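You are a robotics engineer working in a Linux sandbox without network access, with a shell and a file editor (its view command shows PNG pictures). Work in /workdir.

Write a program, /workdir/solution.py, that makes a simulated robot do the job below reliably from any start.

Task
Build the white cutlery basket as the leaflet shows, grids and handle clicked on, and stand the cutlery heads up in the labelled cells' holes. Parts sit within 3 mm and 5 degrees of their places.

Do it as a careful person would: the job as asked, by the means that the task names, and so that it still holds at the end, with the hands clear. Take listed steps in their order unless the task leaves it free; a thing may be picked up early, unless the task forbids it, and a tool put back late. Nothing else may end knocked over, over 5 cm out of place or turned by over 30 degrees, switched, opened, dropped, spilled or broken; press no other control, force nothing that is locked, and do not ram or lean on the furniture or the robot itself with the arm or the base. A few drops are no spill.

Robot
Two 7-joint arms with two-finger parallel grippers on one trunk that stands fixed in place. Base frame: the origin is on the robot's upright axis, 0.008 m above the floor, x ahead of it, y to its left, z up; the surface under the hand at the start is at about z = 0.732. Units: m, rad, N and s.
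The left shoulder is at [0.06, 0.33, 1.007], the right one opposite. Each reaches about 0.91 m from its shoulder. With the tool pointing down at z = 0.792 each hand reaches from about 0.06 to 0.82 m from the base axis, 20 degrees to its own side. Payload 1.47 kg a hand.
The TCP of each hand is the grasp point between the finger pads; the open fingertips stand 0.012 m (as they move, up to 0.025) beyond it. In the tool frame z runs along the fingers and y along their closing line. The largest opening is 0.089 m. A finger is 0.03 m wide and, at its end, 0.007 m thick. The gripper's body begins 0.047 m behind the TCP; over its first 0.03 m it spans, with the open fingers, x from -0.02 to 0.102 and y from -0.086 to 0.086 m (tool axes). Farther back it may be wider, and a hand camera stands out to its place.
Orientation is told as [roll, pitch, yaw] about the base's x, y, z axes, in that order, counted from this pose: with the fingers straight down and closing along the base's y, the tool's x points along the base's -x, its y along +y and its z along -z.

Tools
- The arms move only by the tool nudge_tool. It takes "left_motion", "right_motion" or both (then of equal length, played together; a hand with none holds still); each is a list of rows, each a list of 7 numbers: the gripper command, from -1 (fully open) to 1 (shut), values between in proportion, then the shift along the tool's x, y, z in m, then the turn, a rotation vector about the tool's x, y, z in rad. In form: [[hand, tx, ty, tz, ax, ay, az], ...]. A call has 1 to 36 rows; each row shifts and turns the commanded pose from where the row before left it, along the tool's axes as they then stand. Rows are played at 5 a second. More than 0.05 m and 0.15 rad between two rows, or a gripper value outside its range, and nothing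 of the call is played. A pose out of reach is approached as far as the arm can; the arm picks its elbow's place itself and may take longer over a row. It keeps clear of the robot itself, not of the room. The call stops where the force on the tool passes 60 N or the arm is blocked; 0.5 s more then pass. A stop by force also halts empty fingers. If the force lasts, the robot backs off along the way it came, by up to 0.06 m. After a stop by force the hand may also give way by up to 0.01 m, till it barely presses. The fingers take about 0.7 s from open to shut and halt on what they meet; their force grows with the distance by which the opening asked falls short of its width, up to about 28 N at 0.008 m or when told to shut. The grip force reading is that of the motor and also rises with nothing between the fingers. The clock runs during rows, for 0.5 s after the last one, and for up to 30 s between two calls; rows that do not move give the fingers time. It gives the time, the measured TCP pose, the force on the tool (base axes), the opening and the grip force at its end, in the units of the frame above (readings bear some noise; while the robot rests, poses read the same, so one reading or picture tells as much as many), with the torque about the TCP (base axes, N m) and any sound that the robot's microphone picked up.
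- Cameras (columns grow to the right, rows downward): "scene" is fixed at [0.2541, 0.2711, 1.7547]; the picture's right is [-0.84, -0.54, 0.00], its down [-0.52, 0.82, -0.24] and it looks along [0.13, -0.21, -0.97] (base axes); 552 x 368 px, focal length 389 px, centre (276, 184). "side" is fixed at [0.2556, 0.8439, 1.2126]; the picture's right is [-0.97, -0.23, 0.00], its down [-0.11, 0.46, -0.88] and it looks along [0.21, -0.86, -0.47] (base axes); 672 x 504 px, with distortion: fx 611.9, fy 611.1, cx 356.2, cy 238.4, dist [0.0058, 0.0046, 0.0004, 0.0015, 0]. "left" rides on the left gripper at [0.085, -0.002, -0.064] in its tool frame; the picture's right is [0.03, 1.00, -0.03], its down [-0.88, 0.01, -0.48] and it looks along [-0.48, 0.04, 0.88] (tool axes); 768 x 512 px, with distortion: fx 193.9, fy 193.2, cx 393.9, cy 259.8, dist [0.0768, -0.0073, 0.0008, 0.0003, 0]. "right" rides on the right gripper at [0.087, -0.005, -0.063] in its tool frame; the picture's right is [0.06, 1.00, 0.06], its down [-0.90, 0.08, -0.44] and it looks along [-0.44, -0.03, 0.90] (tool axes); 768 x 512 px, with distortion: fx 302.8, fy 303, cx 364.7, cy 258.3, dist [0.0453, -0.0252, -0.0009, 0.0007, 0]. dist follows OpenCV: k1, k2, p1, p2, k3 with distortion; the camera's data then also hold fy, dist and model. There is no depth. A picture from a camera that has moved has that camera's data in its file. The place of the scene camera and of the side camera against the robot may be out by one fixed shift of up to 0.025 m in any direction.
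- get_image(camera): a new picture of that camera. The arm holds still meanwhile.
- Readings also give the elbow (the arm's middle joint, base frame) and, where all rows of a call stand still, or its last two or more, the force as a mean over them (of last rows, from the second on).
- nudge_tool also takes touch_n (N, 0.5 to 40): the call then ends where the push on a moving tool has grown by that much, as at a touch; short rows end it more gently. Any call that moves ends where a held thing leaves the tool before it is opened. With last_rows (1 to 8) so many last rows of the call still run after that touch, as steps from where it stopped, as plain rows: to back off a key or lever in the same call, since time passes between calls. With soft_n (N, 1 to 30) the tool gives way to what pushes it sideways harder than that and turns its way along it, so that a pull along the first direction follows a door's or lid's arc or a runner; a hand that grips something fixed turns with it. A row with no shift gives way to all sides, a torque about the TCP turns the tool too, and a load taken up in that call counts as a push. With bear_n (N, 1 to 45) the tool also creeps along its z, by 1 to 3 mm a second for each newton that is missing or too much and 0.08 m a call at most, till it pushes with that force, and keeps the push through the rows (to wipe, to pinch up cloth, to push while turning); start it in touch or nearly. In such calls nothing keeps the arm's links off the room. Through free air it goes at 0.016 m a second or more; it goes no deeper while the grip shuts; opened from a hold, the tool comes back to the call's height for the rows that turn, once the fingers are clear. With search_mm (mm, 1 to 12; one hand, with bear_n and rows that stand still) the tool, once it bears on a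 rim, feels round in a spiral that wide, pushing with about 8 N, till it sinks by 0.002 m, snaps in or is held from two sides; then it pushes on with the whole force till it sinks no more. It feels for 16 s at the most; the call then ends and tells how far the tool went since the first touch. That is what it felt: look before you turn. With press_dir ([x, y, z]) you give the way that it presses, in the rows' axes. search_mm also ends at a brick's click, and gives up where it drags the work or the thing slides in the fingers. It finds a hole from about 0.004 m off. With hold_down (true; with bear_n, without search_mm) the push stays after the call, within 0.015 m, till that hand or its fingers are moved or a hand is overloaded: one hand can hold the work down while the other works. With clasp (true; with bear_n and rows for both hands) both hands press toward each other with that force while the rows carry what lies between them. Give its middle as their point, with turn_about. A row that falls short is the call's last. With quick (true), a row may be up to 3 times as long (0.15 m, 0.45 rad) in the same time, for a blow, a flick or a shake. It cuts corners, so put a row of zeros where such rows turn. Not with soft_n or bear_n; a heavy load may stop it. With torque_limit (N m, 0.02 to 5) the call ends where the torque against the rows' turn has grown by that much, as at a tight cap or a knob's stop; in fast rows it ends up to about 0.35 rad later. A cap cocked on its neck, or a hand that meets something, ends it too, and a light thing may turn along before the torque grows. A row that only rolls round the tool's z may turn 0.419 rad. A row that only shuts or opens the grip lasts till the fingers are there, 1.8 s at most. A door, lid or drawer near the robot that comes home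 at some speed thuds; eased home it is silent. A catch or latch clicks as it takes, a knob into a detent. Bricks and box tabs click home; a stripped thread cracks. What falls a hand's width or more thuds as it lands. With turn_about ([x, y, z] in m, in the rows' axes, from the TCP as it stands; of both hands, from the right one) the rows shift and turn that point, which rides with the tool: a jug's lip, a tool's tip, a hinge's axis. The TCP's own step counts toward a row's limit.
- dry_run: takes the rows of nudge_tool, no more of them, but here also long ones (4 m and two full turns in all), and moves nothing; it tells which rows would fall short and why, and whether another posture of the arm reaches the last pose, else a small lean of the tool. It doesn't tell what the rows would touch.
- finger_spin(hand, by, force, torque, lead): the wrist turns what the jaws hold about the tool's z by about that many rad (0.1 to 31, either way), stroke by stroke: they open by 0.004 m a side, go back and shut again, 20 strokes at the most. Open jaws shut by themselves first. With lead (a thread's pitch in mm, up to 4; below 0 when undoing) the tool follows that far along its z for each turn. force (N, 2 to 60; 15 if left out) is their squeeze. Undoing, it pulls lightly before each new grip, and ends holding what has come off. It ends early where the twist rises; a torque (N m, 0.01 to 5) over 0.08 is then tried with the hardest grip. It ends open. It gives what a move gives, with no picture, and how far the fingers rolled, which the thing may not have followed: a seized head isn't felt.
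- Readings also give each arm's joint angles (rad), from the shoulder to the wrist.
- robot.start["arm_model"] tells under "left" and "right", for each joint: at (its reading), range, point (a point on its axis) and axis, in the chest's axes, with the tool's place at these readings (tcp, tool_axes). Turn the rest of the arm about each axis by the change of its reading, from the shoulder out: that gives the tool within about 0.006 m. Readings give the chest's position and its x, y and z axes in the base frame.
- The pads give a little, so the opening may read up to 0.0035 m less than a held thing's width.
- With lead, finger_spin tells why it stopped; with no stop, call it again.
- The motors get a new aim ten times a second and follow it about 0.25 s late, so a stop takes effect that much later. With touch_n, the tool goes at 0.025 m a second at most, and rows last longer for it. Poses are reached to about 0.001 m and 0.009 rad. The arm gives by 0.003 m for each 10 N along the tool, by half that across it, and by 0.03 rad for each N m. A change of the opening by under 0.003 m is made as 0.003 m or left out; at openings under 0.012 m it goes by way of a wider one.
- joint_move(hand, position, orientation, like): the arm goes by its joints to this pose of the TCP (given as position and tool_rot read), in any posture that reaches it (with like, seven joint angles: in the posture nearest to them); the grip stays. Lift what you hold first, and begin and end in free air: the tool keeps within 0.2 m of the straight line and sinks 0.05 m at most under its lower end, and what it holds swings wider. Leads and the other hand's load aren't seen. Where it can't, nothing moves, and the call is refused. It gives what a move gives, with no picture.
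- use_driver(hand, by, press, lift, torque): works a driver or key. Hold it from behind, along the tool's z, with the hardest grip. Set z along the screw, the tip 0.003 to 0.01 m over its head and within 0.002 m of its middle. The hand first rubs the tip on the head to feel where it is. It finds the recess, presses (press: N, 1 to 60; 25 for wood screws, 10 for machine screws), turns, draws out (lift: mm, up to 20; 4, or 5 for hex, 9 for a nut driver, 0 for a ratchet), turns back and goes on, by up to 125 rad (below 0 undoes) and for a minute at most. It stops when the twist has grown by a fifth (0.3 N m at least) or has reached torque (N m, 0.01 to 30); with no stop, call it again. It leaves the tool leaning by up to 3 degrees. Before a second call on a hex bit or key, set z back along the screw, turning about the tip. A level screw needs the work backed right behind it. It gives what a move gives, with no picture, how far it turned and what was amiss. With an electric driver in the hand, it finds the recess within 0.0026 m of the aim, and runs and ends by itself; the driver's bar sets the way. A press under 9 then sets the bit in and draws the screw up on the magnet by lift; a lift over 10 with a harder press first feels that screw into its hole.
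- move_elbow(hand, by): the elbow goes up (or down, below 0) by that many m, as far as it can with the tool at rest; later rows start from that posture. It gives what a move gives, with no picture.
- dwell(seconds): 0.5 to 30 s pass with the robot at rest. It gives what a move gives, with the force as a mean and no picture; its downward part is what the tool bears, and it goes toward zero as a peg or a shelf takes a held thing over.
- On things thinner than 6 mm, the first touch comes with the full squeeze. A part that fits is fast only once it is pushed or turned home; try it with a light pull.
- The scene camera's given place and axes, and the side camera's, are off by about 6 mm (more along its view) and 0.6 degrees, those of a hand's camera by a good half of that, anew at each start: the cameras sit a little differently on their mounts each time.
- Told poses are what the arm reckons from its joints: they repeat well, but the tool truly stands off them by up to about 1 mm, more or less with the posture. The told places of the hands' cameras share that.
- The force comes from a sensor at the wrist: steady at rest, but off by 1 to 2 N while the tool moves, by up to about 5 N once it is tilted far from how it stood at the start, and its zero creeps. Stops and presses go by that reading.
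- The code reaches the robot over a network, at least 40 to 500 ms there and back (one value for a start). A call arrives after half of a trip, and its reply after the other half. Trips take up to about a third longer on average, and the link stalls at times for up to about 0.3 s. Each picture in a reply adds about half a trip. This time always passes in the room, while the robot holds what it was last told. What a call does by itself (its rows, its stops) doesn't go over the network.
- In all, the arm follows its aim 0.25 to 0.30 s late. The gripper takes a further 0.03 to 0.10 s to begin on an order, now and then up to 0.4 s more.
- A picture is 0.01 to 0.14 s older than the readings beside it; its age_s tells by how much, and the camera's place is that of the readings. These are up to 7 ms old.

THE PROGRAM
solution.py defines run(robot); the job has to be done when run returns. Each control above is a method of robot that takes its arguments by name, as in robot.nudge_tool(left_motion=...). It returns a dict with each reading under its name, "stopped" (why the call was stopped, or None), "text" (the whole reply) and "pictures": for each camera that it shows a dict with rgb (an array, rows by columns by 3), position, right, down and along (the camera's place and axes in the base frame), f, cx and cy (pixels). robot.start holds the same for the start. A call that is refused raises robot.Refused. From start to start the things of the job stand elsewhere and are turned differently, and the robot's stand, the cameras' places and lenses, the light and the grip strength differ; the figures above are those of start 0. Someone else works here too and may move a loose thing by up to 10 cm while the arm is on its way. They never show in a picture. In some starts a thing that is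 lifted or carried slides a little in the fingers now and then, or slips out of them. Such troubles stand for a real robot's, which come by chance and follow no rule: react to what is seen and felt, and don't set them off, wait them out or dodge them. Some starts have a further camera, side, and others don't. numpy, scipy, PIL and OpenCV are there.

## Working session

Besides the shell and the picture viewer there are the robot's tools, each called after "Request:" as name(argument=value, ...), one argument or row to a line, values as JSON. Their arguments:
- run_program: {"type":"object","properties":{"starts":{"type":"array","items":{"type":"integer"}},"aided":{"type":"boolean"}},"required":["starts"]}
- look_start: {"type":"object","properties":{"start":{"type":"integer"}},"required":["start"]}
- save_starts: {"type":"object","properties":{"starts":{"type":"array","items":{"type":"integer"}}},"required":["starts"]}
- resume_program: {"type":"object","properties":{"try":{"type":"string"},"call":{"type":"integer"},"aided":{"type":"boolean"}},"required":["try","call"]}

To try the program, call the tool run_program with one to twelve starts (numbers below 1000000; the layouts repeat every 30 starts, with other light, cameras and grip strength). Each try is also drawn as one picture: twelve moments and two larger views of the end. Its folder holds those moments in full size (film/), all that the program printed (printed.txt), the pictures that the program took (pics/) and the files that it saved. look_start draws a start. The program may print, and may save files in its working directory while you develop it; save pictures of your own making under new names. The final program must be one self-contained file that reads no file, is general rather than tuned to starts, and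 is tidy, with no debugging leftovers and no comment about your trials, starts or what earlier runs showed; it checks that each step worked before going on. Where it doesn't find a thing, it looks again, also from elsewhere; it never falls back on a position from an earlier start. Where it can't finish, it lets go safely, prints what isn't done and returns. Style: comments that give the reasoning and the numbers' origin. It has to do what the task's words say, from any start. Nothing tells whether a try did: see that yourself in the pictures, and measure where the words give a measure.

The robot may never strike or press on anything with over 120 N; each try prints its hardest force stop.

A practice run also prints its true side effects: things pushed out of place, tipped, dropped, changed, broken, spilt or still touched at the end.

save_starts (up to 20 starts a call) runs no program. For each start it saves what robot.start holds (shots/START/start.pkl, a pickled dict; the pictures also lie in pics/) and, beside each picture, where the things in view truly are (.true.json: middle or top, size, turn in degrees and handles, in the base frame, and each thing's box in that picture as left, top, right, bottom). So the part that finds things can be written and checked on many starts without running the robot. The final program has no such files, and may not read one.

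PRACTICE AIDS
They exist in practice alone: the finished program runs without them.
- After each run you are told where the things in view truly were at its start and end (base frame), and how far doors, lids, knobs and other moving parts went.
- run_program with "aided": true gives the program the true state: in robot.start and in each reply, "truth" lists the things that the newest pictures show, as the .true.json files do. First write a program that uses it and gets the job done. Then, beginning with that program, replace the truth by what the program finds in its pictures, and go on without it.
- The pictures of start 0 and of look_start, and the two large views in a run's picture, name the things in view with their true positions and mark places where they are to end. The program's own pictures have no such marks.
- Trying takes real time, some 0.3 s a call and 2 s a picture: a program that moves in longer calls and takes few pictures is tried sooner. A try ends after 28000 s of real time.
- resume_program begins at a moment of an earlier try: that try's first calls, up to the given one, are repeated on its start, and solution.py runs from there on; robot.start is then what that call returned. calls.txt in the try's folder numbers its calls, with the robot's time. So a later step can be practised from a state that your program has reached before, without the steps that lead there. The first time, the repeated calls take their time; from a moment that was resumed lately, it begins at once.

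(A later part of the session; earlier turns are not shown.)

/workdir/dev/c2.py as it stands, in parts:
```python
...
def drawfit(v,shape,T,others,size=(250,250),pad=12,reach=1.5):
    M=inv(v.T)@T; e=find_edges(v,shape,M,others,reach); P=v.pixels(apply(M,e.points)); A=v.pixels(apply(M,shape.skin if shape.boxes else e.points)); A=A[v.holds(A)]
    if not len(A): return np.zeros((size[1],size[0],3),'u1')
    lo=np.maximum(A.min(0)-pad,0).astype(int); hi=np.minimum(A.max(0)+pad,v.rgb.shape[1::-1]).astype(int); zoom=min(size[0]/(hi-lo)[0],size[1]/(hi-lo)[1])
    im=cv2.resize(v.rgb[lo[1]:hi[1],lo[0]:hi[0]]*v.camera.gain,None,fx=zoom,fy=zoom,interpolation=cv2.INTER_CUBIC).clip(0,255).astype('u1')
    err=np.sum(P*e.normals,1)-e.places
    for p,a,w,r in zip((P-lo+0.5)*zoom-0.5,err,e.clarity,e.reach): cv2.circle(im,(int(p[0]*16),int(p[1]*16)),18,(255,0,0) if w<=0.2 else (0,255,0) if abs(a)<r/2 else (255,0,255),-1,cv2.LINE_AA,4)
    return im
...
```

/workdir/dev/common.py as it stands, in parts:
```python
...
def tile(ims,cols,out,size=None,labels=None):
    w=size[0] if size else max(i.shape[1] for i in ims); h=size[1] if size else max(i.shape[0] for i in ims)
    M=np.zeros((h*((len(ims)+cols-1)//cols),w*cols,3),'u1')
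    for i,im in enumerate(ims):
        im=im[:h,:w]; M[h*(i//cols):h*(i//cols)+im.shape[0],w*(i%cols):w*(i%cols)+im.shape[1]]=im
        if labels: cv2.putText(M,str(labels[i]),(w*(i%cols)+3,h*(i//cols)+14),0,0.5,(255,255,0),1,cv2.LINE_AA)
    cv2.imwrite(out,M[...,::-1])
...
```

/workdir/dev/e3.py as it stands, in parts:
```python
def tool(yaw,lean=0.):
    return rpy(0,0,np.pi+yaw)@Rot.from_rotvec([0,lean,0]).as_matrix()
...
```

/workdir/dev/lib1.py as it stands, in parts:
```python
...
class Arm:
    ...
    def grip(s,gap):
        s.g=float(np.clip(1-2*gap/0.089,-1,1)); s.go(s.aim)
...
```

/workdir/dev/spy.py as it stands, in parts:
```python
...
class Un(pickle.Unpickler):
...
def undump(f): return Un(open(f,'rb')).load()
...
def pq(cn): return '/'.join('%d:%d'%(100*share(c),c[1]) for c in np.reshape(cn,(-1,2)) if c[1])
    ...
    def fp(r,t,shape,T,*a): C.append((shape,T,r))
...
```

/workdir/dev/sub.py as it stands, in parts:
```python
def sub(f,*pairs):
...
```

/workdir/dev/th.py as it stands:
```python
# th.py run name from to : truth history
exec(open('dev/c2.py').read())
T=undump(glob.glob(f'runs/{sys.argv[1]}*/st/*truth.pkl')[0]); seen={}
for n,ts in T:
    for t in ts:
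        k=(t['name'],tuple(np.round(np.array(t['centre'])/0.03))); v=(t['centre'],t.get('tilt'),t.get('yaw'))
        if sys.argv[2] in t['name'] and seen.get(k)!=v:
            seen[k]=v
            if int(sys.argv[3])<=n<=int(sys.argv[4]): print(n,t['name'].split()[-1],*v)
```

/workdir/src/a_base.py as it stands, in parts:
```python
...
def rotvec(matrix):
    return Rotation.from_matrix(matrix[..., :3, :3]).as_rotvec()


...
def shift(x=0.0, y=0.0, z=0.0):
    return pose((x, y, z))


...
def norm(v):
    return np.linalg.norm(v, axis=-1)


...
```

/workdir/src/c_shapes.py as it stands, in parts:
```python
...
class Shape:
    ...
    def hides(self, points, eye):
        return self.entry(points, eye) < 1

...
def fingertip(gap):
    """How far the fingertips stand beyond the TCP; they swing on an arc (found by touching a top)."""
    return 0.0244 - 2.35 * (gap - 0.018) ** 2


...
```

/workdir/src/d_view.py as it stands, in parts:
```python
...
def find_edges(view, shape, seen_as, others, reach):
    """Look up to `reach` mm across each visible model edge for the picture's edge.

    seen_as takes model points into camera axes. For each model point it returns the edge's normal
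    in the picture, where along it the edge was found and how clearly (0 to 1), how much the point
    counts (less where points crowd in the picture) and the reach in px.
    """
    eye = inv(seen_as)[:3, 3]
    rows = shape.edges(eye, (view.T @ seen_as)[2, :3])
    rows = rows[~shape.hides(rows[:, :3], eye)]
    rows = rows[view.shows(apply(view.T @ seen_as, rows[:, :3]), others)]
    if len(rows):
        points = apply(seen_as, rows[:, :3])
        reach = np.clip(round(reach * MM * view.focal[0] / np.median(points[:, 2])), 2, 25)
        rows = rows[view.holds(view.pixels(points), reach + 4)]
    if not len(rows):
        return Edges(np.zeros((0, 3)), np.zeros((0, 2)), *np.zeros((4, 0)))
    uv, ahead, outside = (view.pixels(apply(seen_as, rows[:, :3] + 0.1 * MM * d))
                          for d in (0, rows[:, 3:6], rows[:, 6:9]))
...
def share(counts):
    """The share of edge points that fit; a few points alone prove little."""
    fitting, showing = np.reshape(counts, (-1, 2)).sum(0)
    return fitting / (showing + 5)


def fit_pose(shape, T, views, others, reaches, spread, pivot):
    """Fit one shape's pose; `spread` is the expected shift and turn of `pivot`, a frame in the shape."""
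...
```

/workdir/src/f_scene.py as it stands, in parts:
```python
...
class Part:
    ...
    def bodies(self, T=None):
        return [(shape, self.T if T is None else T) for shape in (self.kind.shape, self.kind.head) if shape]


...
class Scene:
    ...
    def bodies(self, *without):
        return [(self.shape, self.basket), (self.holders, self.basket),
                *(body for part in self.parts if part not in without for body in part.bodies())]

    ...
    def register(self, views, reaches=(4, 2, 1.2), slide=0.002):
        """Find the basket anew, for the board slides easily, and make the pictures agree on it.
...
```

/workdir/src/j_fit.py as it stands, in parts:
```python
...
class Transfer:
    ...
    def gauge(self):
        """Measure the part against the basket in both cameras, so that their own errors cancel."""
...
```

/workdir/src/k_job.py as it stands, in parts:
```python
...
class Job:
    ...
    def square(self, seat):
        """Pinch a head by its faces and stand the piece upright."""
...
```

```bash
cd /workdir && cat > dev/t40.py <<'E'
exec(open('dev/c2.py').read())
import sys
run,n=sys.argv[1],sys.argv[2]
S,V,TR=undump(glob.glob('runs/%s/st/%s_reg.pkl'%(run,n))[0])
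c=S.register(V); print(pq(c))
others=S.bodies(TR.part)
pads=inv(TR.arm.held)@shift(z=fingertip(TR.grip.width)-0.007)
T,c=fit_pose(TR.kind.shape,TR.part.T,V,others,(5,2.5,1.5,1),(0.003,0.001,0.003,0.01,0.1,0.01),pads); print(pq(c))
ims=[]
for v in V:
    ims.append(drawfit(v,TR.kind.shape,T,others,(600,450),pad=30))
for v in V:
    ims.append(drawfit(v,S.basket_shape if hasattr(S,'basket_shape') else S.bodies()[0][0],S.basket,[(TR.kind.shape,T)],(600,450),pad=10))
W=np.zeros((900,1200,3),'u1')
for i,im in enumerate(ims): W[i//2*450:i//2*450+im.shape[0],i%2*600:i%2*600+im.shape[1]]=im[:450,:600]
cv2.imwrite('v/a.png',W[...,::-1])
E
python3 dev/t40.py 029_start13 236; sed -n 1,110p src/f_scene.py
```

```text
36:17/87:78/84:27/74:136/43:15/92:143/85:80/89:106
78:116/62:96


# ----------------------------------------------------------------------------------------------
# The scene: where the basket and the parts are
# ----------------------------------------------------------------------------------------------

# The right pose of a part puts 0.7 or more of its edge points on edges, a wrong one under 0.5.
FOUND = 0.6


class Part:
    def __init__(self, kind, T):
        self.kind, self.T, self.seated = kind, T, False

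    @property
    def middle(self):
        return apply(self.T, self.kind.middle)

    def bodies(self, T=None):
        return [(shape, self.T if T is None else T) for shape in (self.kind.shape, self.kind.head) if shape]


class Hull:
    """Cells of space, each with the share of the pictures that show a given colour there."""

    CELL = 0.003

    def __init__(self, scene, views):
        self.scene, self.views = scene, views
        self.frame, self.cells = scene.basket @ shift(-0.26, -0.55, -0.014), (142, 376, 45)
        self.points = apply(self.frame, lattice(*map(np.arange, self.cells)) * self.CELL)
        self.pixels, self.cluttered, self.filled = [], [], None
        table = [(Shape().box((-30, 0, -12), (390, 1150, 1)), scene.basket)]
        for view in views:
            seen = apply(inv(view.T), self.points).astype(np.float32)
            uv = view.pixels(seen).round().astype(np.int32)
            pixels = np.where(view.holds(uv), uv[:, 1] * view.rgb.shape[1] + uv[:, 0], -1)
            depths = view.depths(scene.bodies())
            deepest = np.minimum(depths, 0.75 * self.CELL * view.focal[0])  # or its pixels are too coarse
            self.pixels.append(np.where(seen[:, 2] < deepest.flat[pixels], pixels, -1))
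            self.cluttered.append(((cv2.erode(depths, np.ones((5, 5))) < 1) | (view.depths(table) == 1)).ravel())

    def fill(self, colour):
        """Take in a colour, except in and next to the things that are known already."""
        votes, voters = 0, 0
        for view, pixels, cluttered in zip(self.views, self.pixels, self.cluttered):
            if colour in ("grey", "yellow"):  # like shaded white and like wood: only a bare top sets them off
                pixels = np.where(cluttered[pixels], -1, pixels)
            like = likeness(cv2.GaussianBlur(view.rgb, (0, 0), 0.7) * view.camera.gain, colour, view.camera)
            like = cv2.morphologyEx(like, cv2.MORPH_CLOSE, np.ones((5, 5)))  # over slits and meshes
            votes, voters = votes + np.append(like, np.float32(0))[pixels], voters + (pixels >= 0)
        self.filled = (votes / np.maximum(voters, 2.5)) ** 2
        cells = np.flatnonzero(self.filled > 0.2)
        for shape, T in self.scene.bodies():
            self.filled[cells[shape.distance(apply(inv(T), self.points[cells])) < self.CELL]] = 0.2

    def at(self, points):
        index = np.moveaxis(apply(inv(self.frame), points) / self.CELL + 0.5, -1, 0).astype(int)
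        return self.filled[np.ravel_multi_index(index, self.cells, mode="clip")]

    def guesses(self, kind):
        """Poses in which the part lies within the colour and its surroundings do not, best first.

        Most trials stand as the part was laid out; the others lie on another face or are tilted
        anyhow, as a part that fell may be. Standing as laid out and resting on the top both count.
        """
        def score(places, axes):
            core, halo, corners = (places[:, None] + (p - kind.middle) @ axes.transpose(0, 2, 1) for p in probes)
            return (self.at(core).mean(1) - 0.9 * self.at(halo).mean(1) + 0.1 * ramp(axes[:, 2] @ kind.laid[2], 0.95, 1)
                    + 0.2 * ramp(abs(self.scene.over_top(corners).min(1)), 0.015, 0))

        random, seeds = np.random.default_rng(0), self.points[self.filled > 0.35]
        if len(seeds) < 20:
            return []
        boxes = kind.shape.boxes
        inside = np.vstack([c + (h + 0.4 * r - MM) * random.uniform(-1, 1, (60 // len(boxes), 3)) for c, h, r in boxes])
        outside = random.choice(kind.shape.skin, 4000) + random.normal(0, 0.008, (4000, 3))
        probes = (inside, outside[abs(kind.shape.distance(outside) - 0.008) < 0.002][:80],
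                  np.vstack([c + (h + r) * lattice(*[(-1, 1)] * 3) for c, h, r in boxes]))
        axes = np.concatenate([np.tile(kind.laid, (20000, 1, 1)), Rotation.from_quat(random.normal(size=(8000, 4))).as_matrix(),
                               np.tile(Rotation.create_group("O").as_matrix(), (500, 1, 1))])
        places, axes = random.choice(seeds, len(axes)), rot(random.uniform(0, 2 * np.pi, (len(axes), 1)) * EZ) @ axes
        # Only the best trial in each 15 mm square goes on, so that no single part crowds out the rest.
        scores = score(places, axes)
        order = np.argsort(-scores)
        best = order[np.sort(np.unique(places[order, :2] // 0.015, axis=0, return_index=True)[1])[:120]]
        places, axes, scores = places[best], axes[best], scores[best]
        for size in np.geomspace(1, 0.15, 300):
            tried = (places + random.normal(0, 0.004 * size, places.shape),
                     rot(random.normal(0, size * np.array([0.06, 0.06, 0.15]), places.shape)) @ axes)
            tried += (score(*tried),)
            better = tried[2] > scores
            places[better], axes[better], scores[better] = (values[better] for values in tried)
        return [pose(places[i], axes[i]) @ pose(-kind.middle) for i in np.argsort(-scores) if scores[i] > 0.25]


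class Scene:
    def __init__(self, basket, scale):
        self.basket, self.unit = basket, scale * MM
        self.shape, self.holders, self.kinds = basket_shape(scale), board_shape(scale), kit(scale)
        self.parts, self.lost, self.sure = [], [], True

    def lose(self, part):
        """Forget where a part is, but for a place to start looking."""
        if part in self.parts:
            self.parts.remove(part)
            self.lost.append(part.middle * [1, 1, 0] + EZ * self.basket[2, 3])

    def point(self, points):
        """Points given in drawing mm and the basket's axes."""
```

View /workdir/v/a.png

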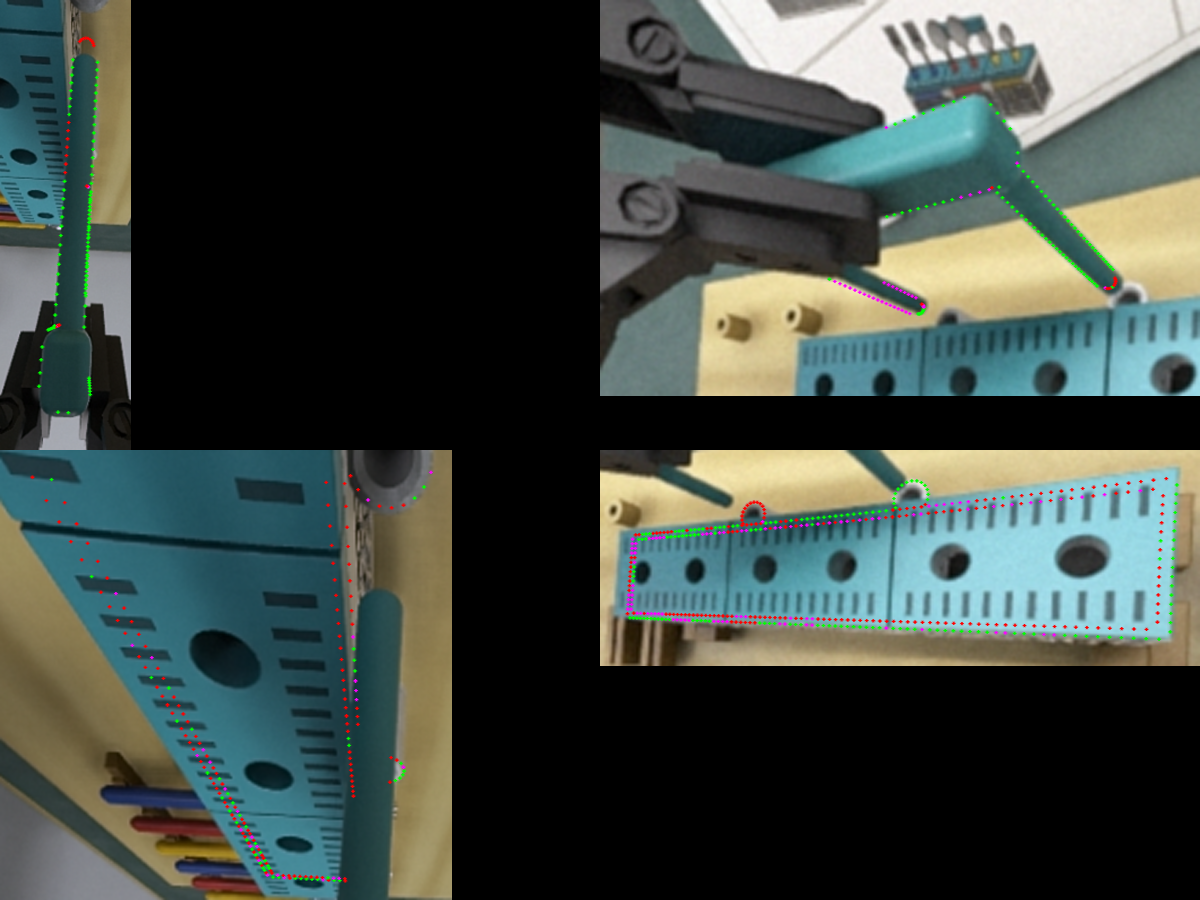

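```bash
cd /workdir && sed -n 110,248p src/f_scene.py; cat > dev/t41.py <<'E'
exec(open('dev/c2.py').read())
import sys
run=sys.argv[1]
for n in sys.argv[2:]:
    S,V,TR=undump(glob.glob('runs/%s/st/%s_reg.pkl'%(run,n))[0])
    t0=[v.told for v in V]
    c=S.register(V); print(n,[(((inv(t)@v.told)[:3,3]*1000).round(1),np.degrees(rotvec(inv(t)@v.told)).round(2)) for v,t in zip(V,t0)])
    others=S.bodies(TR.part)
    pads=inv(TR.arm.held)@shift(z=fingertip(TR.grip.width)-0.007)
    T0=TR.arm.tool@inv(TR.grip.T)
    for name,Vs in (('both',V),('own',V[:1]),('watch',V[1:])):
      for sp in ((0.003,0.001,0.003,0.01,0.1,0.01),(0.005,0.005,0.005,0.1,0.1,0.1)):
        for st in (T0,TR.part.T):
          T,c=fit_pose(TR.kind.shape,st,Vs,others,(5,4,3,2.5,2,1.5,1),sp,pads); D=inv(TR.goal)@T; E=inv(TR.arm.tool)@T@TR.grip.T
          print(name,pq(c),(D[:3,3]*1000).round(1),np.degrees(rotvec(D)).round(1),'slid',(E[:3,3]*1000).round(1),np.degrees(rotvec(E)).round(1))
E
python3 dev/t41.py 029_start13 236;  python3 dev/th.py 029_start13 handle 215 240
```

```text
        """Points given in drawing mm and the basket's axes."""
        return apply(self.basket, np.array(points) * self.unit)

    def bodies(self, *without):
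        return [(self.shape, self.basket), (self.holders, self.basket),
                *(body for part in self.parts if part not in without for body in part.bodies())]

    def over_top(self, points, border=0.002):
        """Heights over the board (taken wider by the border) or, beside it, over the table."""
        x, y, z = np.moveaxis(apply(inv(self.basket), points), -1, 0)
        depth, length, height = BOARD * self.unit
        return z + height * ((abs(x - BOARD_X * self.unit) > depth / 2 + border) | (abs(y) > length / 2 + border))

    def settled(self, kind, T):
        """Heights are what the cameras tell worst, and nothing lies deeper than the top."""
        return raised(T, max(0, -self.over_top(apply(T, kind.shape.skin), border=-0.005).min()))

    def move_basket(self, T):
        for part in self.parts:
            if part.seated:
                part.T = T @ inv(self.basket) @ part.T
        self.basket = T

    def register(self, views, reaches=(4, 2, 1.2), slide=0.002):
        """Find the basket anew, for the board slides easily, and make the pictures agree on it.

        Returns the counts of fitting and of showing edge points. Clicked-on parts count as basket.
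        """
        def moves(x):
            slid = self.basket @ pose(x[:3], rot(EZ * x[3])) @ inv(self.basket)
            return slid, [view.tool @ nudged(off) @ inv(view.tool) for view, off in zip(views, x[4:].reshape(-1, 6))]

        def placing(x):
            slid, offs = moves(x)
            return [inv(off @ view.T) @ slid @ T for view, off in zip(views, offs) for _, T, _ in anchors]

        fast = [part for part in self.parts if part.seated and part.kind.snaps]
        covers = [body for part in self.parts for body in part.bodies()]
        covers += [(part.kind.shape, part.T @ shift(d, d, -MM)) for part in fast for d in (-MM, MM)]  # flush with the rim
        anchors = [(self.shape, self.basket, covers)] + [(part.kind.shape, part.T, self.bodies(part)) for part in fast]
        x, counts = fit_edges([(view, shape, others) for view in views for shape, _, others in anchors],
                              placing, [slide, slide, 0.0003, 3 * slide] + len(views) * TOOL_ERROR, reaches)
        if share(counts) > FOUND:
            slid, offs = moves(x)
            self.move_basket(slid @ self.basket)
            for view, off in zip(views, offs):
                view.told = off @ view.told
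        return counts

    def learn_colours(self, views):
        """White is taken from the shaded inside of the basket's top band, which never glares."""
        band = self.point(lattice((-22.5, 22.5), range(-115, 116, 5), (74, 77)))
        board = self.point(lattice(range(-180, 100, 14), range(-360, 361, 14), [0]))
        table = self.point(lattice(range(-180, 100, 14), (-440, -410, 410, 440), [-BOARD[2]]))
        for camera in {view.camera for view in views}:
            own = [view for view in views if view.camera is camera]
            white = np.median(sample(own, band, self.bodies()), axis=0)
            camera.gain *= white.mean() / white
            camera.wood, camera.table = (np.median(sample(own, p, self.bodies()), axis=0) for p in (board, table))

    def read_labels(self, views):
        """Each kind of cutlery's cell (y in drawing mm): its label has the colour of its handle."""
        def shown(kind, y):
            label = self.point(lattice([-RIM[0] / 2], np.arange(y - 25, y + 25), range(69, 78, 2)))
            return sum(likeness(view.colours(view.project(label)[None]), kind.shape.colour, view.camera)[0]
                       @ view.shows(label, self.bodies()) for view in views)

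        cutlery = [kind for kind in self.kinds if kind.head]
        scores = {(kind, y): shown(kind, y) for kind in cutlery for y in (CELL_Y, 0, -CELL_Y)}
        return max((list(zip(cutlery, cells)) for cells in itertools.permutations((CELL_Y, 0, -CELL_Y))),
                   key=lambda pairs: sum(scores[pair] for pair in pairs))

    def fit_head(self, kind, T, views, others, rolls):
        """Roll a piece of cutlery about its round handle till its head's outline fits."""
        fits = [fit_pose(kind.head, T @ turn(EZ, roll), views, others, (3, 1.5, 1),
                         (0.002, 0.0005, 0.001, 0.002, 0.002, 0.3), shift(z=ROD * self.unit)) for roll in rolls]
        head, counts = max(fits, key=lambda fit: fit[1][:, 0].sum() * share(fit[1]))
        across = T[:3, :3].T @ head[:3, 0]
        return T @ turn(EZ, np.arctan2(across[1], across[0])), share(counts)

    def fit_part(self, kind, T, views, reaches, others):
        T, counts = fit_pose(kind.shape, T, views, others, reaches, [0.005] * 3 + [0.1] * 3, pose(kind.middle))
        return T, share(counts)

    def sharpen(self, kind, T, views, others):
        """From a rough pose to an exact one and its share of fitting edges, by the six best pictures."""
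        seen = [view.shows(apply(T, kind.shape.skin[::5]), others).mean() * view.focal[0]
                / norm(view.T[:3, 3] - apply(T, kind.middle)) for view in views]
        views = [views[i] for i in np.argsort(seen)[-6:]]
        T, quality = self.fit_part(kind, T, views, (8, 4, 2), others)
        if quality < 0.6 * FOUND:
            return T, quality
        # End over end, a grid or a round handle has almost the same outline, and edges a few mm
        # apart are easily taken for each other: so start afresh from there while that fits better.
        flip = about(kind.middle, turn(EY, np.pi))
        if kind.head:
            ways = [way @ turn(EZ, np.arctan2(way[2, 1], way[2, 0])) for way in (T, T @ flip)]
            return max((self.fit_head(kind, way, views, others, (0, 0.6, -0.6)) for way in ways),
                       key=lambda fit: fit[1])[0], quality
        for _ in range(3):
            up = np.round(T[2, :3])
            heights = kind.shape.skin @ up
            level = T @ about(kind.shape.skin[heights > heights.max() - MM].mean(0), turn(np.cross(up, T[2, :3]), 1))
            ways = [T, T @ flip, level] + [level @ pose(0.0035 * way) for way in (EY, -EY, EZ, -EZ)]
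            before = quality
            T, quality = max((self.fit_part(kind, way, views, (4, 2, 1.5), others) for way in ways),
                             key=lambda fit: fit[1] + 0.02 * fit[0][2, 2])
            if quality < before + 0.03:
                break
        return T, quality

    def is_taken(self, kind, T):
        """Whether a part in this pose would share its room with a thing already known, or with the top."""
        core = apply(T, 0.8 * kind.shape.skin + 0.2 * kind.middle)
        inside = [shape.distance(apply(inv(place), core)) < (2 * MM if shape.colour else 0) for shape, place in self.bodies()]
        return np.any([*inside, self.over_top(core) < -2 * MM], axis=0).mean() > 0.2

    def search(self, views, wanted):
        """Look for the wanted numbers of parts ({kind: count}) on and around the board."""
        hull = Hull(self, views)
        for kind, count in wanted.items():
            while count and (found := self._search_kind(hull, kind, count)):
                count -= found  # one part may have hidden its neighbour, so look again without it

    def _search_kind(self, hull, kind, count):
        hull.fill(kind.shape.colour)
        found, missed = 0, []
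        for guess in hull.guesses(kind):
            if found == count or len(missed) > 25:
                break
            if self.is_taken(kind, guess) or any(kind.offset(guess, T) < 0.008 for T in missed):
                continue
            T, quality = self.sharpen(kind, guess, hull.views, self.bodies())
            if quality > FOUND and not self.is_taken(kind, T):
                self.parts.append(Part(kind, self.settled(kind, T)))
                found += 1
            else:
                missed.append(guess)
        return found
236 [(array([ 0.1, -0.1, -0.1]), array([ 0.03,  0.02, -0.  ])), (array([-0. ,  0.1, -0.2]), array([0.01, 0.  , 0.02]))]
both 84:113/37:100 [-0.1  3.4 51.5] [1.2 0.1 0.2] slid [1.4 1.3 0.1] [-1.1 -0.9 -1.2]
both 78:116/62:96 [-0.2 -0.  50. ] [0.  0.1 0.3] slid [ 3.4  1.4 -0.2] [-1.1  0.3 -1.2]
both 84:113/35:100 [-0.2  3.4 51.4] [1.2 0.1 0.3] slid [1.4 1.3 0.1] [-1.2 -0.9 -1.2]
both 78:115/62:96 [-0.2  0.  50. ] [0.  0.1 0.2] slid [ 3.4  1.4 -0.2] [-1.   0.3 -1.2]
own 84:113 [-0.1  3.8 51.9] [2.1 0.  0.3] slid [ 2.1  1.4 -1.1] [-1.1 -1.8 -1.3]
own 84:113 [-0.1  3.9 52. ] [ 2.4 -0.   0.4] slid [ 2.3  1.5 -1.3] [-1.1 -2.1 -1.4]
own 85:113 [-0.1  3.5 52.8] [ 2.8 -0.   0.4] slid [ 2.5  1.5 -2.6] [-1.1 -2.5 -1.3]
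own 85:113 [-0.1  3.9 52. ] [ 2.4 -0.1  0.4] slid [ 2.3  1.5 -1.4] [-1.1 -2.1 -1.4]
watch 93:96 [ 1.3  3.2 52.9] [ 0.6  0.  -1.8] slid [-0.2  0.4 -0.5] [ 0.5 -0.3  0.1]
watch 91:97 [ 0.7  2.2 51.2] [ 0.7 -0.2 -1.3] slid [ 1.8  1.3 -0.1] [ 0.3 -0.4 -0.4]
watch 92:97 [ 1.3  3.2 52.8] [ 0.6 -0.1 -1.9] slid [-0.1  0.6 -0.4] [ 0.6 -0.3  0.1]
watch 93:96 [ 1.3  3.1 52.6] [ 0.7 -0.1 -1.8] slid [ 0.2  0.8 -0.4] [ 0.6 -0.4  0. ]
220 handle [0.734, 0.206, 0.802] 1 45.0
221 handle [0.734, 0.206, 0.827] 1 45.0
222 handle [0.733, 0.206, 1.007] 1 45.0
223 handle [0.731, 0.139, 0.955] 41 86.0
224 handle [0.731, 0.139, 0.954] 41 86.0
225 handle [0.729, 0.073, 0.931] 57 159.0
226 handle [0.729, 0.074, 0.93] 56 159.0
227 handle [0.716, 0.006, 0.927] 40 -130.0
228 handle [0.716, 0.006, 0.926] 40 -130.0
229 handle [0.696, -0.071, 0.957] 0 -93.0
231 handle [0.697, -0.071, 0.907] 0 -93.0
234 handle [0.695, -0.073, 0.899] 0 -94.0
238 handle [0.696, -0.072, 0.874] 0 -94.0
239 handle [0.695, -0.072, 0.901] 0 -94.0
```

```bash
cd /workdir && sed -n 1,148p src/c_shapes.py; cat dev/sub.py
```

```text
# ----------------------------------------------------------------------------------------------
# Models of the kit and the hand
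# ----------------------------------------------------------------------------------------------

# What an edge looks like, going outward across it.
OUTLINE, BRIGHT_INSIDE, DARK_INSIDE, ANY_STEP = 0, 1, -1, 2


def spaced(half, step):
    """Evenly spread offsets within +-half, about a step apart."""
    count = max(1, round(2 * half / step))
    return (np.arange(count) + 0.5) * 2 * half / count - half


class Shape:
    """A model made of boxes with rounded edges, rims of rods and plates, and marks drawn on its faces.

    Sizes are given in mm and multiplied by the scale. `colour` names the colour within its outline.
    """

    def __init__(self, scale=1.0, colour=None):
        self.unit, self.colour = scale * MM, colour
        self.boxes, self.rims, self.marks = [], [], []

    def box(self, centre, size, rounding=0.0):
        self.boxes.append((np.array(centre) * self.unit, (np.array(size) / 2 - rounding) * self.unit,
                           rounding * self.unit))
        return self

    def _ellipse(self, centre, size):
        a, b = np.diag(size)[np.flatnonzero(size)] / 2
        angle = spaced(np.pi, 0.3)[:, None]
        radial, along = a * np.cos(angle) + b * np.sin(angle), b * np.cos(angle) - a * np.sin(angle)
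        return (centre + radial) * self.unit, unit(along), unit(radial)

    def end(self, centre, diameter, facing):
        self.rims.append((*self._ellipse(centre, (diameter, diameter, 0)), facing, OUTLINE))
        return self

    def plate(self, outline, thickness):
        """A bare metal plate across x; its outline is given upward as (half width, z)."""
        for (a, b), side, facing in itertools.product(itertools.pairwise(outline), (-1, 1), (EX, -EX)):
            a, b = (facing * thickness / 2 + (0, side * y, z) for y, z in (a, b))
            points = (a + b) / 2 + np.outer(spaced(norm(b - a) / 2, 3), unit(b - a))
            along = unit(b - a) + 0 * points
            self.rims.append((points * self.unit, along, side * np.cross(along, EX), facing, ANY_STEP))

    def oval(self, centre, size, facing, look):
        """An ellipse on a face; its size is 0 along `facing`."""
        self.marks.append((*self._ellipse(centre, size), facing, look))

    def frame(self, centre, size, facing, look):
        """A rectangle on a face; its size is 0 along `facing`."""
        for a, b in itertools.permutations(np.flatnonzero(size)):
            for side in (-1, 1) if size[a] > 6 else ():
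                along, out = np.eye(3)[a], side * np.eye(3)[b]
                points = centre + out * size[b] / 2 + np.outer(spaced(size[a] / 2 - 1, 3), along)
                self.marks.append((points * self.unit, along + 0 * points, out + 0 * points, facing, look))

    def edges(self, eye, up):
        """Rows of (point, tangent, outward, look) for the edges that face the eye.

        The light comes from above, so a face that looks up is brighter than the sides next to it.
        """
        rows = [np.zeros((0, 10))]
        if self.colour:
            points, along, one, two, rounding = self._box_edges
            out = unit(np.cross(along, eye - points))
            out *= np.sign(np.sum(out * (one + two), 1, keepdims=True))
            outline = np.all(out * (one + two) >= 0, axis=1)
            rows.append(np.column_stack([points + rounding * out, along, out, np.full(len(out), OUTLINE)])[outline])
            for top, side in ((one, two), (two, one)):
                crease = ((rounding[:, 0] == 0) & (top @ up > 0.8) & (np.sum(unit(eye - points) * top, 1) > 0.2)
                          & (np.sum(unit(eye - points) * side, 1) > 0.25))
                rows.append(np.column_stack([points, along, side - top, np.full(len(out), BRIGHT_INSIDE)])[crease])
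        for points, along, out, facing, look in self.rims:
            rim = ((eye - points) @ facing > 0) != (np.sum((eye - points) * out, 1) > 0)
            rows.append(np.column_stack([points, along, unit(out + facing), np.full(len(points), look)])[rim])
        for points, along, out, facing, look in self.marks:
            faced = unit(eye - points) @ facing > 0.25
            rows.append(np.column_stack([points, along, out, np.full(len(points), look)])[faced])
        return np.vstack(rows)

    def _box_edges(self):
        """Points along the boxes' edges with their tangents, their two faces' normals and the rounding."""
        rows = []
        for (centre, half, rounding), a, s, t in itertools.product(self.boxes, range(3), (-1, 1), (-1, 1)):
            along, one, two = np.roll(np.diag([1, s, t]), a, axis=1)
            rows += [[*(centre + (one + two) * half + step * along), *along, *one, *two, rounding]
                     for step in spaced(half[a], 2.5 * MM) if half[a] > MM]
        return np.split(np.array(rows), [3, 6, 9, 12], axis=1)

    def entry(self, points, eye):
        """The share of the way from the eye to each point (in the shape's axes) that is free of it."""
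        free = np.ones(len(points))
        way = (points - eye).T
        steep = 1 / np.where(abs(way) < 1e-9, 1e-9, way).copy()
        for centre, half, rounding in self.boxes:
            core = half + 0.65 * rounding - 0.2 * MM  # a little small, so that its own edges show
            a, b = ((centre + side * core - eye)[:, None] * steep for side in (-1, 1))
            inward = np.minimum(a, b).max(0).clip(0)
            free = np.where(inward < np.minimum(np.maximum(a, b).min(0), free), inward, free)
        return free

    def hides(self, points, eye):
        return self.entry(points, eye) < 1

    def distance(self, points):
        """Distance of points (in the shape's axes) from its surface, negative inside."""
        gaps = []
        for centre, half, rounding in self.boxes:
            x, y, z = (abs(points[..., i] - centre[i]) - half[i] for i in range(3))
            outside = np.sqrt(x.clip(0) ** 2 + y.clip(0) ** 2 + z.clip(0) ** 2)
            gaps.append(outside + np.maximum(np.maximum(x, y), z).clip(max=0) - rounding)
        return np.min(gaps, axis=0)

    def skin(self):
        """Points along the boxes' edges, 6 mm apart: closer than a finger is thick."""
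        points = []
        for (centre, half, rounding), a, s, t in itertools.product(self.boxes, range(3), (-1, 1), (-1, 1)):
            length = half[a] + rounding
            steps = np.linspace(-length, length, int(length / 0.003) + 2)
            points.append(centre + np.roll([0, s, t], a) * (half + 0.8 * rounding) + np.outer(steps, np.eye(3)[a]))
        return np.vstack(points)


WIDEST = 0.0887


def fingertip(gap):
    """How far the fingertips stand beyond the TCP; they swing on an arc (found by touching a top)."""
    return 0.0244 - 2.35 * (gap - 0.018) ** 2


@functools.lru_cache(maxsize=64)
def hand_shape(gap, margin=0.0, with_camera=True):
    """The gripper in tool axes, as measured in pictures from the other hand; margin in mm."""
    shape, tip, half = Shape(), fingertip(gap) / MM, gap / MM / 2

    def block(*spans):
        shape.box(np.mean(spans, axis=1), np.ptp(spans, axis=1) + 2 * margin)

    for side in (-1, 1):
        block((-15, 15), side * np.array([half, half + 8.5]), (tip - 15, tip))
def sub(f,*pairs):
    f='/workdir/'+f; s=open(f).read()
    for a,b in zip(pairs[::2],pairs[1::2]):
        if isinstance(a,tuple):
            assert s.count(a[0])==1,(f,s.count(a[0]),a[0]); i=s.index(a[0]); j=s.index(a[1],i+1) if a[1] else len(s); s=s[:i]+b+s[j:]
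        else:
            assert s.count(a)==1,(f,s.count(a),a); s=s.replace(a,b)
    open(f,'w').write(s)
```

```bash
cd /workdir && cat dev/common.py | cut -c1-200; cat dev/par.sh; cat > dev/t42.py <<'E'
exec(open('dev/c2.py').read())
import sys
class FR:
    def __init__(s,V): s.V=list(V); s.arms=[0,1]
    def picture(s,a): return s.V[a]
for run in sys.argv[1:]:
    R=collections.defaultdict(list); seen=collections.Counter()
    for f in sorted(glob.glob('runs/%s/st/*_reg.pkl'%run)):
        n=int(os.path.basename(f).split('_')[0])
        if not any(l.startswith('%d '%n) and ' gauge ' in l for l in open('runs/%s/trace.txt'%run)): continue
        S,V,TR=undump(f); seen[TR.kind.name]+=1
        if seen[TR.kind.name]>6: continue
        TR.rig=FR(V); g=TR.grip.T
        TR.part.T=TR.arm.tool@inv(g); TR.arm.held=inv(g)
        Q=[]; fp=fit_pose
        def fit_pose(*a):
            r=fp(*a); Q.append(r); return r
        try: TR.gauge()
        except Trouble as e: print(n,e)
        fit_pose=fp
        E=TR.arm.held@g; c=[q[1] for q in Q if np.allclose(q[0],TR.part.T)][-1]
        R[TR.kind.name[:4].replace('teas','spoo').replace('fork','spoo')].append([*E[:3,3]*1000,*np.degrees(rotvec(E)),100*share(c[0]),100*share(c[1])])
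    print(run[4:],*['%s %s q%s'%(k,np.sqrt(np.mean(np.square(v),0))[[1,3,5]].round(1),np.mean(v,0)[6:].round().astype(int)) for k,v in R.items()])
E
time bash dev/par.sh dev/t42.py 029_start{2,3,7,11,13,21,25}
```

```text
import pickle,glob,sys,time
for f in sorted(glob.glob('src/*.py')): exec(compile(open(f).read(),f,'exec'))
np.set_printoptions(suppress=True,precision=2,linewidth=170)
def load(d):
    log=pickle.load(open(d+'/log.pkl','rb')); cams={h:Camera() for h in('left','right','scene')}; V=[]
    for l in log:
        v=View(l['pic'],cams[l['hand']],[(hand_shape(l["gap"],2,False),l["tool"])] if 'tool' in l else []); v.tag=l['tag']; v.hand=l['hand']; v.l=l; V.append(v)
    T={}
    for l in log:
        for t in l.get('truth') or []: T[t['name'],tuple(np.round(t['centre'],2))]=t
    return V,cams,list(T.values())
def draw(v,items,zoom=3,pad=25,size=None):
    """items: (shape,T) ; crop round them"""
    P=[]
    for sh,T in items:
        e=np.linalg.inv(T)@v.T; r=sh.edges(e[:3,3]); r=r[~sh.hides(r[:,:3],e[:3,3])]; uv=v.project(apply(T,r[:,:3])); P.append(uv[v.holds(uv)])
    P=np.vstack(P) if P else np.zeros((0,2))
    if len(P): lo=np.maximum(P.min(0)-pad,0).astype(int); hi=np.minimum(P.max(0)+pad,v.rgb.shape[1::-1]).astype(int)
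    else: lo=np.array([0,0]); hi=np.array(v.rgb.shape[1::-1])
    if size: zoom=min(size[0]/(hi-lo)[0],size[1]/(hi-lo)[1])
    im=cv2.resize(v.rgb[lo[1]:hi[1],lo[0]:hi[0]],None,fx=zoom,fy=zoom,interpolation=cv2.INTER_CUBIC).clip(0,255).astype('u1')
    for p in ((P-lo+0.5)*zoom-0.5): cv2.circle(im,(int(round(p[0]*16)),int(round(p[1]*16))),16,(255,0,255),-1,cv2.LINE_AA,4)
    return im
def tile(ims,cols,out,size=None,labels=None):
    w=size[0] if size else max(i.shape[1] for i in ims); h=size[1] if size else max(i.shape[0] for i in ims)
    M=np.zeros((h*((len(ims)+cols-1)//cols),w*cols,3),'u1')
    for i,im in enumerate(ims):
        im=im[:h,:w]; M[h*(i//cols):h*(i//cols)+im.shape[0],w*(i%cols):w*(i%cols)+im.shape[1]]=im
        if labels: cv2.putText(M,str(labels[i]),(w*(i%cols)+3,h*(i//cols)+14),0,0.5,(255,255,0),1,cv2.LINE_AA)
    cv2.imwrite(out,M[...,::-1])
import json
def loadpic(f,cam=None):
    p=json.load(open(f[:-4]+'.json')); p['rgb']=cv2.imread(f)[...,::-1].copy(); return View(p,cam or Camera())
def ortho(v,T,k,o,a,b,ra,rb,ppm=8,tick=5):
    """plane through o (mm, nominal) with axes a (right), b (up); ranges in mm"""
    u=np.arange(ra[0],ra[1],1/ppm); w=np.arange(rb[1],rb[0],-1/ppm)
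    P=np.array(o)+u[None,:,None]*np.array(a)+w[:,None,None]*np.array(b)
    uv=v.project(apply(T,P*k*MM)); im=cv2.remap(v.rgb,uv.astype('f4'),None,cv2.INTER_CUBIC).clip(0,255).astype('u1')
    for t in range(int(np.ceil(ra[0]/tick))*tick,int(ra[1]),tick):
        X=int(round((t-ra[0])*ppm))
        for s in range(int(np.ceil(rb[0]/tick))*tick,int(rb[1]),tick): cv2.circle(im,(X,int(round((rb[1]-s)*ppm))),1,(255,0,0),-1)
        if t%(2*tick)==0: cv2.putText(im,str(t),(X-8,im.shape[0]-3),0,0.35,(255,0,255),1,cv2.LINE_AA)
    for s in range(int(np.ceil(rb[0]/tick))*tick,int(rb[1]),tick):
        if s%(2*tick)==0: cv2.putText(im,str(s),(0,int((rb[1]-s)*ppm)+4),0,0.35,(255,0,255),1,cv2.LINE_AA)
    return im
def load2(d,state='state'):
    V,cams,T=load(d); S=pickle.load(open(f'{d}/{state}.pkl','rb'))
    for a in S['arms']: cams[a['name']].__dict__.update(a['camera'])
    return V,S,T
def scene7(d):
    import os
    V,cams,T=load(d); close=[v for v in V if v.tag in('y+','y-','front')]; far=[v for v in V if v.tag in('survey','cutlery','parts','parts2')]
    B,k,fx,sh=pickle.load(open(d+'/cal2.pkl','rb'))
    for h in fx: cams[h].fix=fx[h]
    S=Scene(B,k); S.learn_colours(close+far); return S,close+far,T
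def drawfit(v,shape,T,others,size=(250,250),pad=12,reach=1.5):
    M=inv(v.T)@T; e=find_edges(v,shape,M,others,reach); P=v.pixels(apply(M,e.points)); A=v.pixels(apply(M,shape.skin)); A=A[v.holds(A)]
    if not len(A): return np.zeros((size[1],size[0],3),'u1')
    lo=np.maximum(A.min(0)-pad,0).astype(int); hi=np.minimum(A.max(0)+pad,v.rgb.shape[1::-1]).astype(int); zoom=min(size[0]/(hi-lo)[0],size[1]/(hi-lo)[1])
    im=cv2.resize(v.rgb[lo[1]:hi[1],lo[0]:hi[0]]*v.camera.gain,None,fx=zoom,fy=zoom,interpolation=cv2.INTER_CUBIC).clip(0,255).astype('u1')
    err=np.sum(P*e.normals,1)-e.places
    for p,a,w,r in zip((P-lo+0.5)*zoom-0.5,err,e.weights,e.reach): cv2.circle(im,(int(p[0]*16),int(p[1]*16)),18,(255,0,0) if w<=0.2 else (0,255,0) if abs(a)<r/2 else (255,0,255),-1,cv2.LINE_AA,4)
    return im
# par.sh script args... : split args over two processes
s=$1; shift; n=$(( ($#+1)/2 )); export OMP_NUM_THREADS=1 OPENBLAS_NUM_THREADS=1
python3 $s ${@:1:$n} > /tmp/o1 2>&1 & python3 $s ${@:$((n+1))} > /tmp/o2 2>&1; wait; cat /tmp/o1 /tmp/o2
start2 divi [0.6 0.2 0.2] q[76 86] grid [0.5 0.3 0.2] q[84 85] hand [0.3 0.1 0.2] q[90 47] spoo [0.2 0.  0.2] q[77 76]
start3 divi [0.2 0.1 0.4] q[83 88] grid [0.3 0.2 0.2] q[88 75] hand [0.2 0.1 0.3] q[67 92] spoo [0.3 0.  0.5] q[75 78]
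start7 divi [0.3 0.1 0.3] q[77 80] grid [0.2 0.2 0.2] q[89 49] hand [0.3 0.1 0.2] q[71 90] spoo [0.3 0.  0.3] q[75 55]
start11 divi [0.4 0.1 0.2] q[80 82] grid [0.2 0.3 0.1] q[84 84] hand [0.1 0.4 0.2] q[81 93] spoo [0.4 0.  0.4] q[78 75]
start13 divi [0.2 0.1 0.3] q[75 81] grid [0.2 0.2 0.2] q[88 84] hand [1.3 1.2 1. ] q[79 64] spoo [0.3 0.  0.4] q[81 67]
start21 divi [0.4 0.  0.2] q[67 80] grid [0.3 0.4 0.2] q[85 75] hand [0.3 0.1 0.2] q[87 91] spoo [0.2 0.  0.2] q[77 73]
start25 divi [0.  0.1 0.3] q[83 85] grid [0.2 0.1 0.1] q[77 83] hand [0.2 0.2 0.2] q[88 73] spoo [0.4 0.  0.5] q[75 62]
real	0m20.148s
user	0m38.773s
sys	0m0.299s
```

```bash
cd /workdir && cp -r src old/src5 && PYTHONPATH=dev python3 - <<'E'
from sub import sub
sub('src/c_shapes.py','a, b = ((centre + side * core - eye)[:, None] * steep for side in (-1, 1))','a, b = (np.atleast_2d(centre + side * core - eye).T * steep for side in (-1, 1))')
sub('src/d_view.py','''    rows = rows[~shape.hides(rows[:, :3], eye)]
''','''    for side in (-1, 1):  # an edge that barely peeps out from behind another would be taken for that one
        rows = rows[~shape.hides(rows[:, :3], eye + side * 0.02 * norm(eye - rows[:, :3])[:, None] * rows[:, 6:9])]
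''')
E
bash dev/par.sh dev/t42.py 029_start{2,3,7,11,13,21,25}
```

```text
start2 divi [0.6 0.3 0.2] q[72 87] grid [0.5 0.3 0.2] q[84 84] hand [0.3 0.1 0.2] q[90 49] spoo [0.2 0.  0.2] q[77 76]
start3 divi [0.2 0.1 0.4] q[83 88] grid [0.3 0.2 0.2] q[88 75] hand [0.2 0.1 0.3] q[67 92] spoo [0.3 0.  0.5] q[75 77]
start7 divi [0.3 0.1 0.1] q[73 77] grid [0.2 0.2 0.2] q[89 49] hand [0.3 0.1 0.2] q[70 90] spoo [0.3 0.  0.2] q[72 57]
start11 divi [0.4 0.1 0.2] q[80 82] grid [0.2 0.3 0.1] q[84 84] hand [0.1 0.4 0.2] q[82 93] spoo [0.4 0.  0.4] q[78 75]
start13 divi [0.2 0.1 0.3] q[73 82] grid [0.2 0.2 0.2] q[88 84] hand [0.4 0.1 0.1] q[87 87] spoo [0.3 0.  0.4] q[81 66]
start21 divi [0.4 0.  0.2] q[67 80] grid [0.3 0.4 0.2] q[85 75] hand [0.3 0.1 0.2] q[87 91] spoo [0.2 0.  0.2] q[76 73]
start25 divi [0.  0.1 0.3] q[83 85] grid [0.2 0.1 0.1] q[77 83] hand [0.3 0.4 0.2] q[89 82] spoo [0.4 0.  0.5] q[76 62]
```

```bash
cd /workdir && cat > dev/t40.py <<'E'
exec(open('dev/c2.py').read())
ims=[]
for a in sys.argv[1:]:
    run,n=a.split(':')
    S,V,TR=undump(glob.glob('runs/%s/st/%03d_reg.pkl'%(run,int(n)))[0])
    c=S.register(V); print(pq(c))
    others=S.bodies(TR.part)
    pads=inv(TR.arm.held)@shift(z=fingertip(TR.grip.width)-0.007)
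    T,c=fit_pose(TR.kind.shape,TR.part.T,V,others,(5,2.5,1.5,1),(0.003,0.001,0.003,0.01,0.1,0.01),pads); print(pq(c))
    ims+=[drawfit(v,TR.kind.shape,T,others,(400,330),pad=30) for v in V]
tile(ims,min(4,len(ims)),'v/a.png',(400,330))
E
grep -A12 'PLAN handle right' runs/029_start2/trace.txt | grep gauge | cut -c1-150; grep -A12 'PLAN grid' runs/029_start7/trace.txt | grep gauge | cut -c1-150; grep -E 'locate fork|calib' runs/029_start7/trace.txt | cut -c1-150
```

```text
393 829s gauge [-0.06 -0.3  60.1 ] r[0.1 0.  0.1] F[ 0.2 -0.7 -0.5] gap11.2 slid [-0.9  0.3 -0.1] [-0.1 -0.1 -0.2] 90:131/46:73 1 cpu 0.24
145 271s gauge [ 0.65  1.13 25.42] r[-0.5 -0.4  0.3] F[ 0.3 -0.3  0. ] gap49.9 slid [ 0.7 -0.  -0.7] [-0.3 -0.2 -0.2] 88:156/35:88 43 cpu 1.24
176 329s gauge [ 0.29  1.53 24.6 ] r[-0.1 -0.1  0.1] F[ 0.6 -0.7 -0.1] gap49.9 slid [1.5 0.  0. ] [-0.1 -0.3 -0.1] 87:156/73:91 1 cpu 0.17
209 389s gauge [ 0.14  1.23 23.98] r[ 0.1 -0.   0.1] F[ 0.5 -0.8  0. ] gap49.9 slid [-0.3  0.3  0.1] [ 0.1  0.2 -0.1] 91:144/37:118 43 cpu 1.29
67 109s calib 8 10 [547.34  18.15 754.74] k 0.9751 0.95 cpu 10.43
307 572s locate fork [ 0.2  0.1 -1.1] [-0.3 -0.2  7.7] 64:51/82:67 ('true', 0, 2) cpu 0.96
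322 606s locate fork [ 0.  -0.1 -1.4] [-0.1 -0.5 16.6] 62:47/89:67 ('true', 0, 0) cpu 1.0
338 640s locate fork [-1.   0.2  0.2] [-0.1  0.2  9.2] 65:49/86:68 ('true', 0, 0) cpu 0.96
354 674s locate fork [-0.9  0.1 -0.2] [-0.2 -0.8  5. ] 58:48/87:69 ('true', 0, 0) cpu 0.94
397 768s locate fork [0.1 1.6 0.1] [ 0.4 -0.2  5.3] 71:51/82:69 ('true', 1, 7) cpu 0.98
412 800s locate fork [-1.   1.9 -0.5] [0.4 0.8 0.6] 49:49/84:69 ('true', 1, 0) cpu 1.02
```

```bash
cd /workdir && python3 dev/t40.py 029_start2:393 029_start7:145 029_start7:209 029_start7:176
```

```text
19:12/85:112/90:77/92:151/54:24/86:99/80:25/95:152
90:130/49:69
83:157/80:284
87:156/36:88
59:44/82:28/91:54/27:53/32:2
91:144/37:117
81:160/85:28/87:161
87:156/73:91
```

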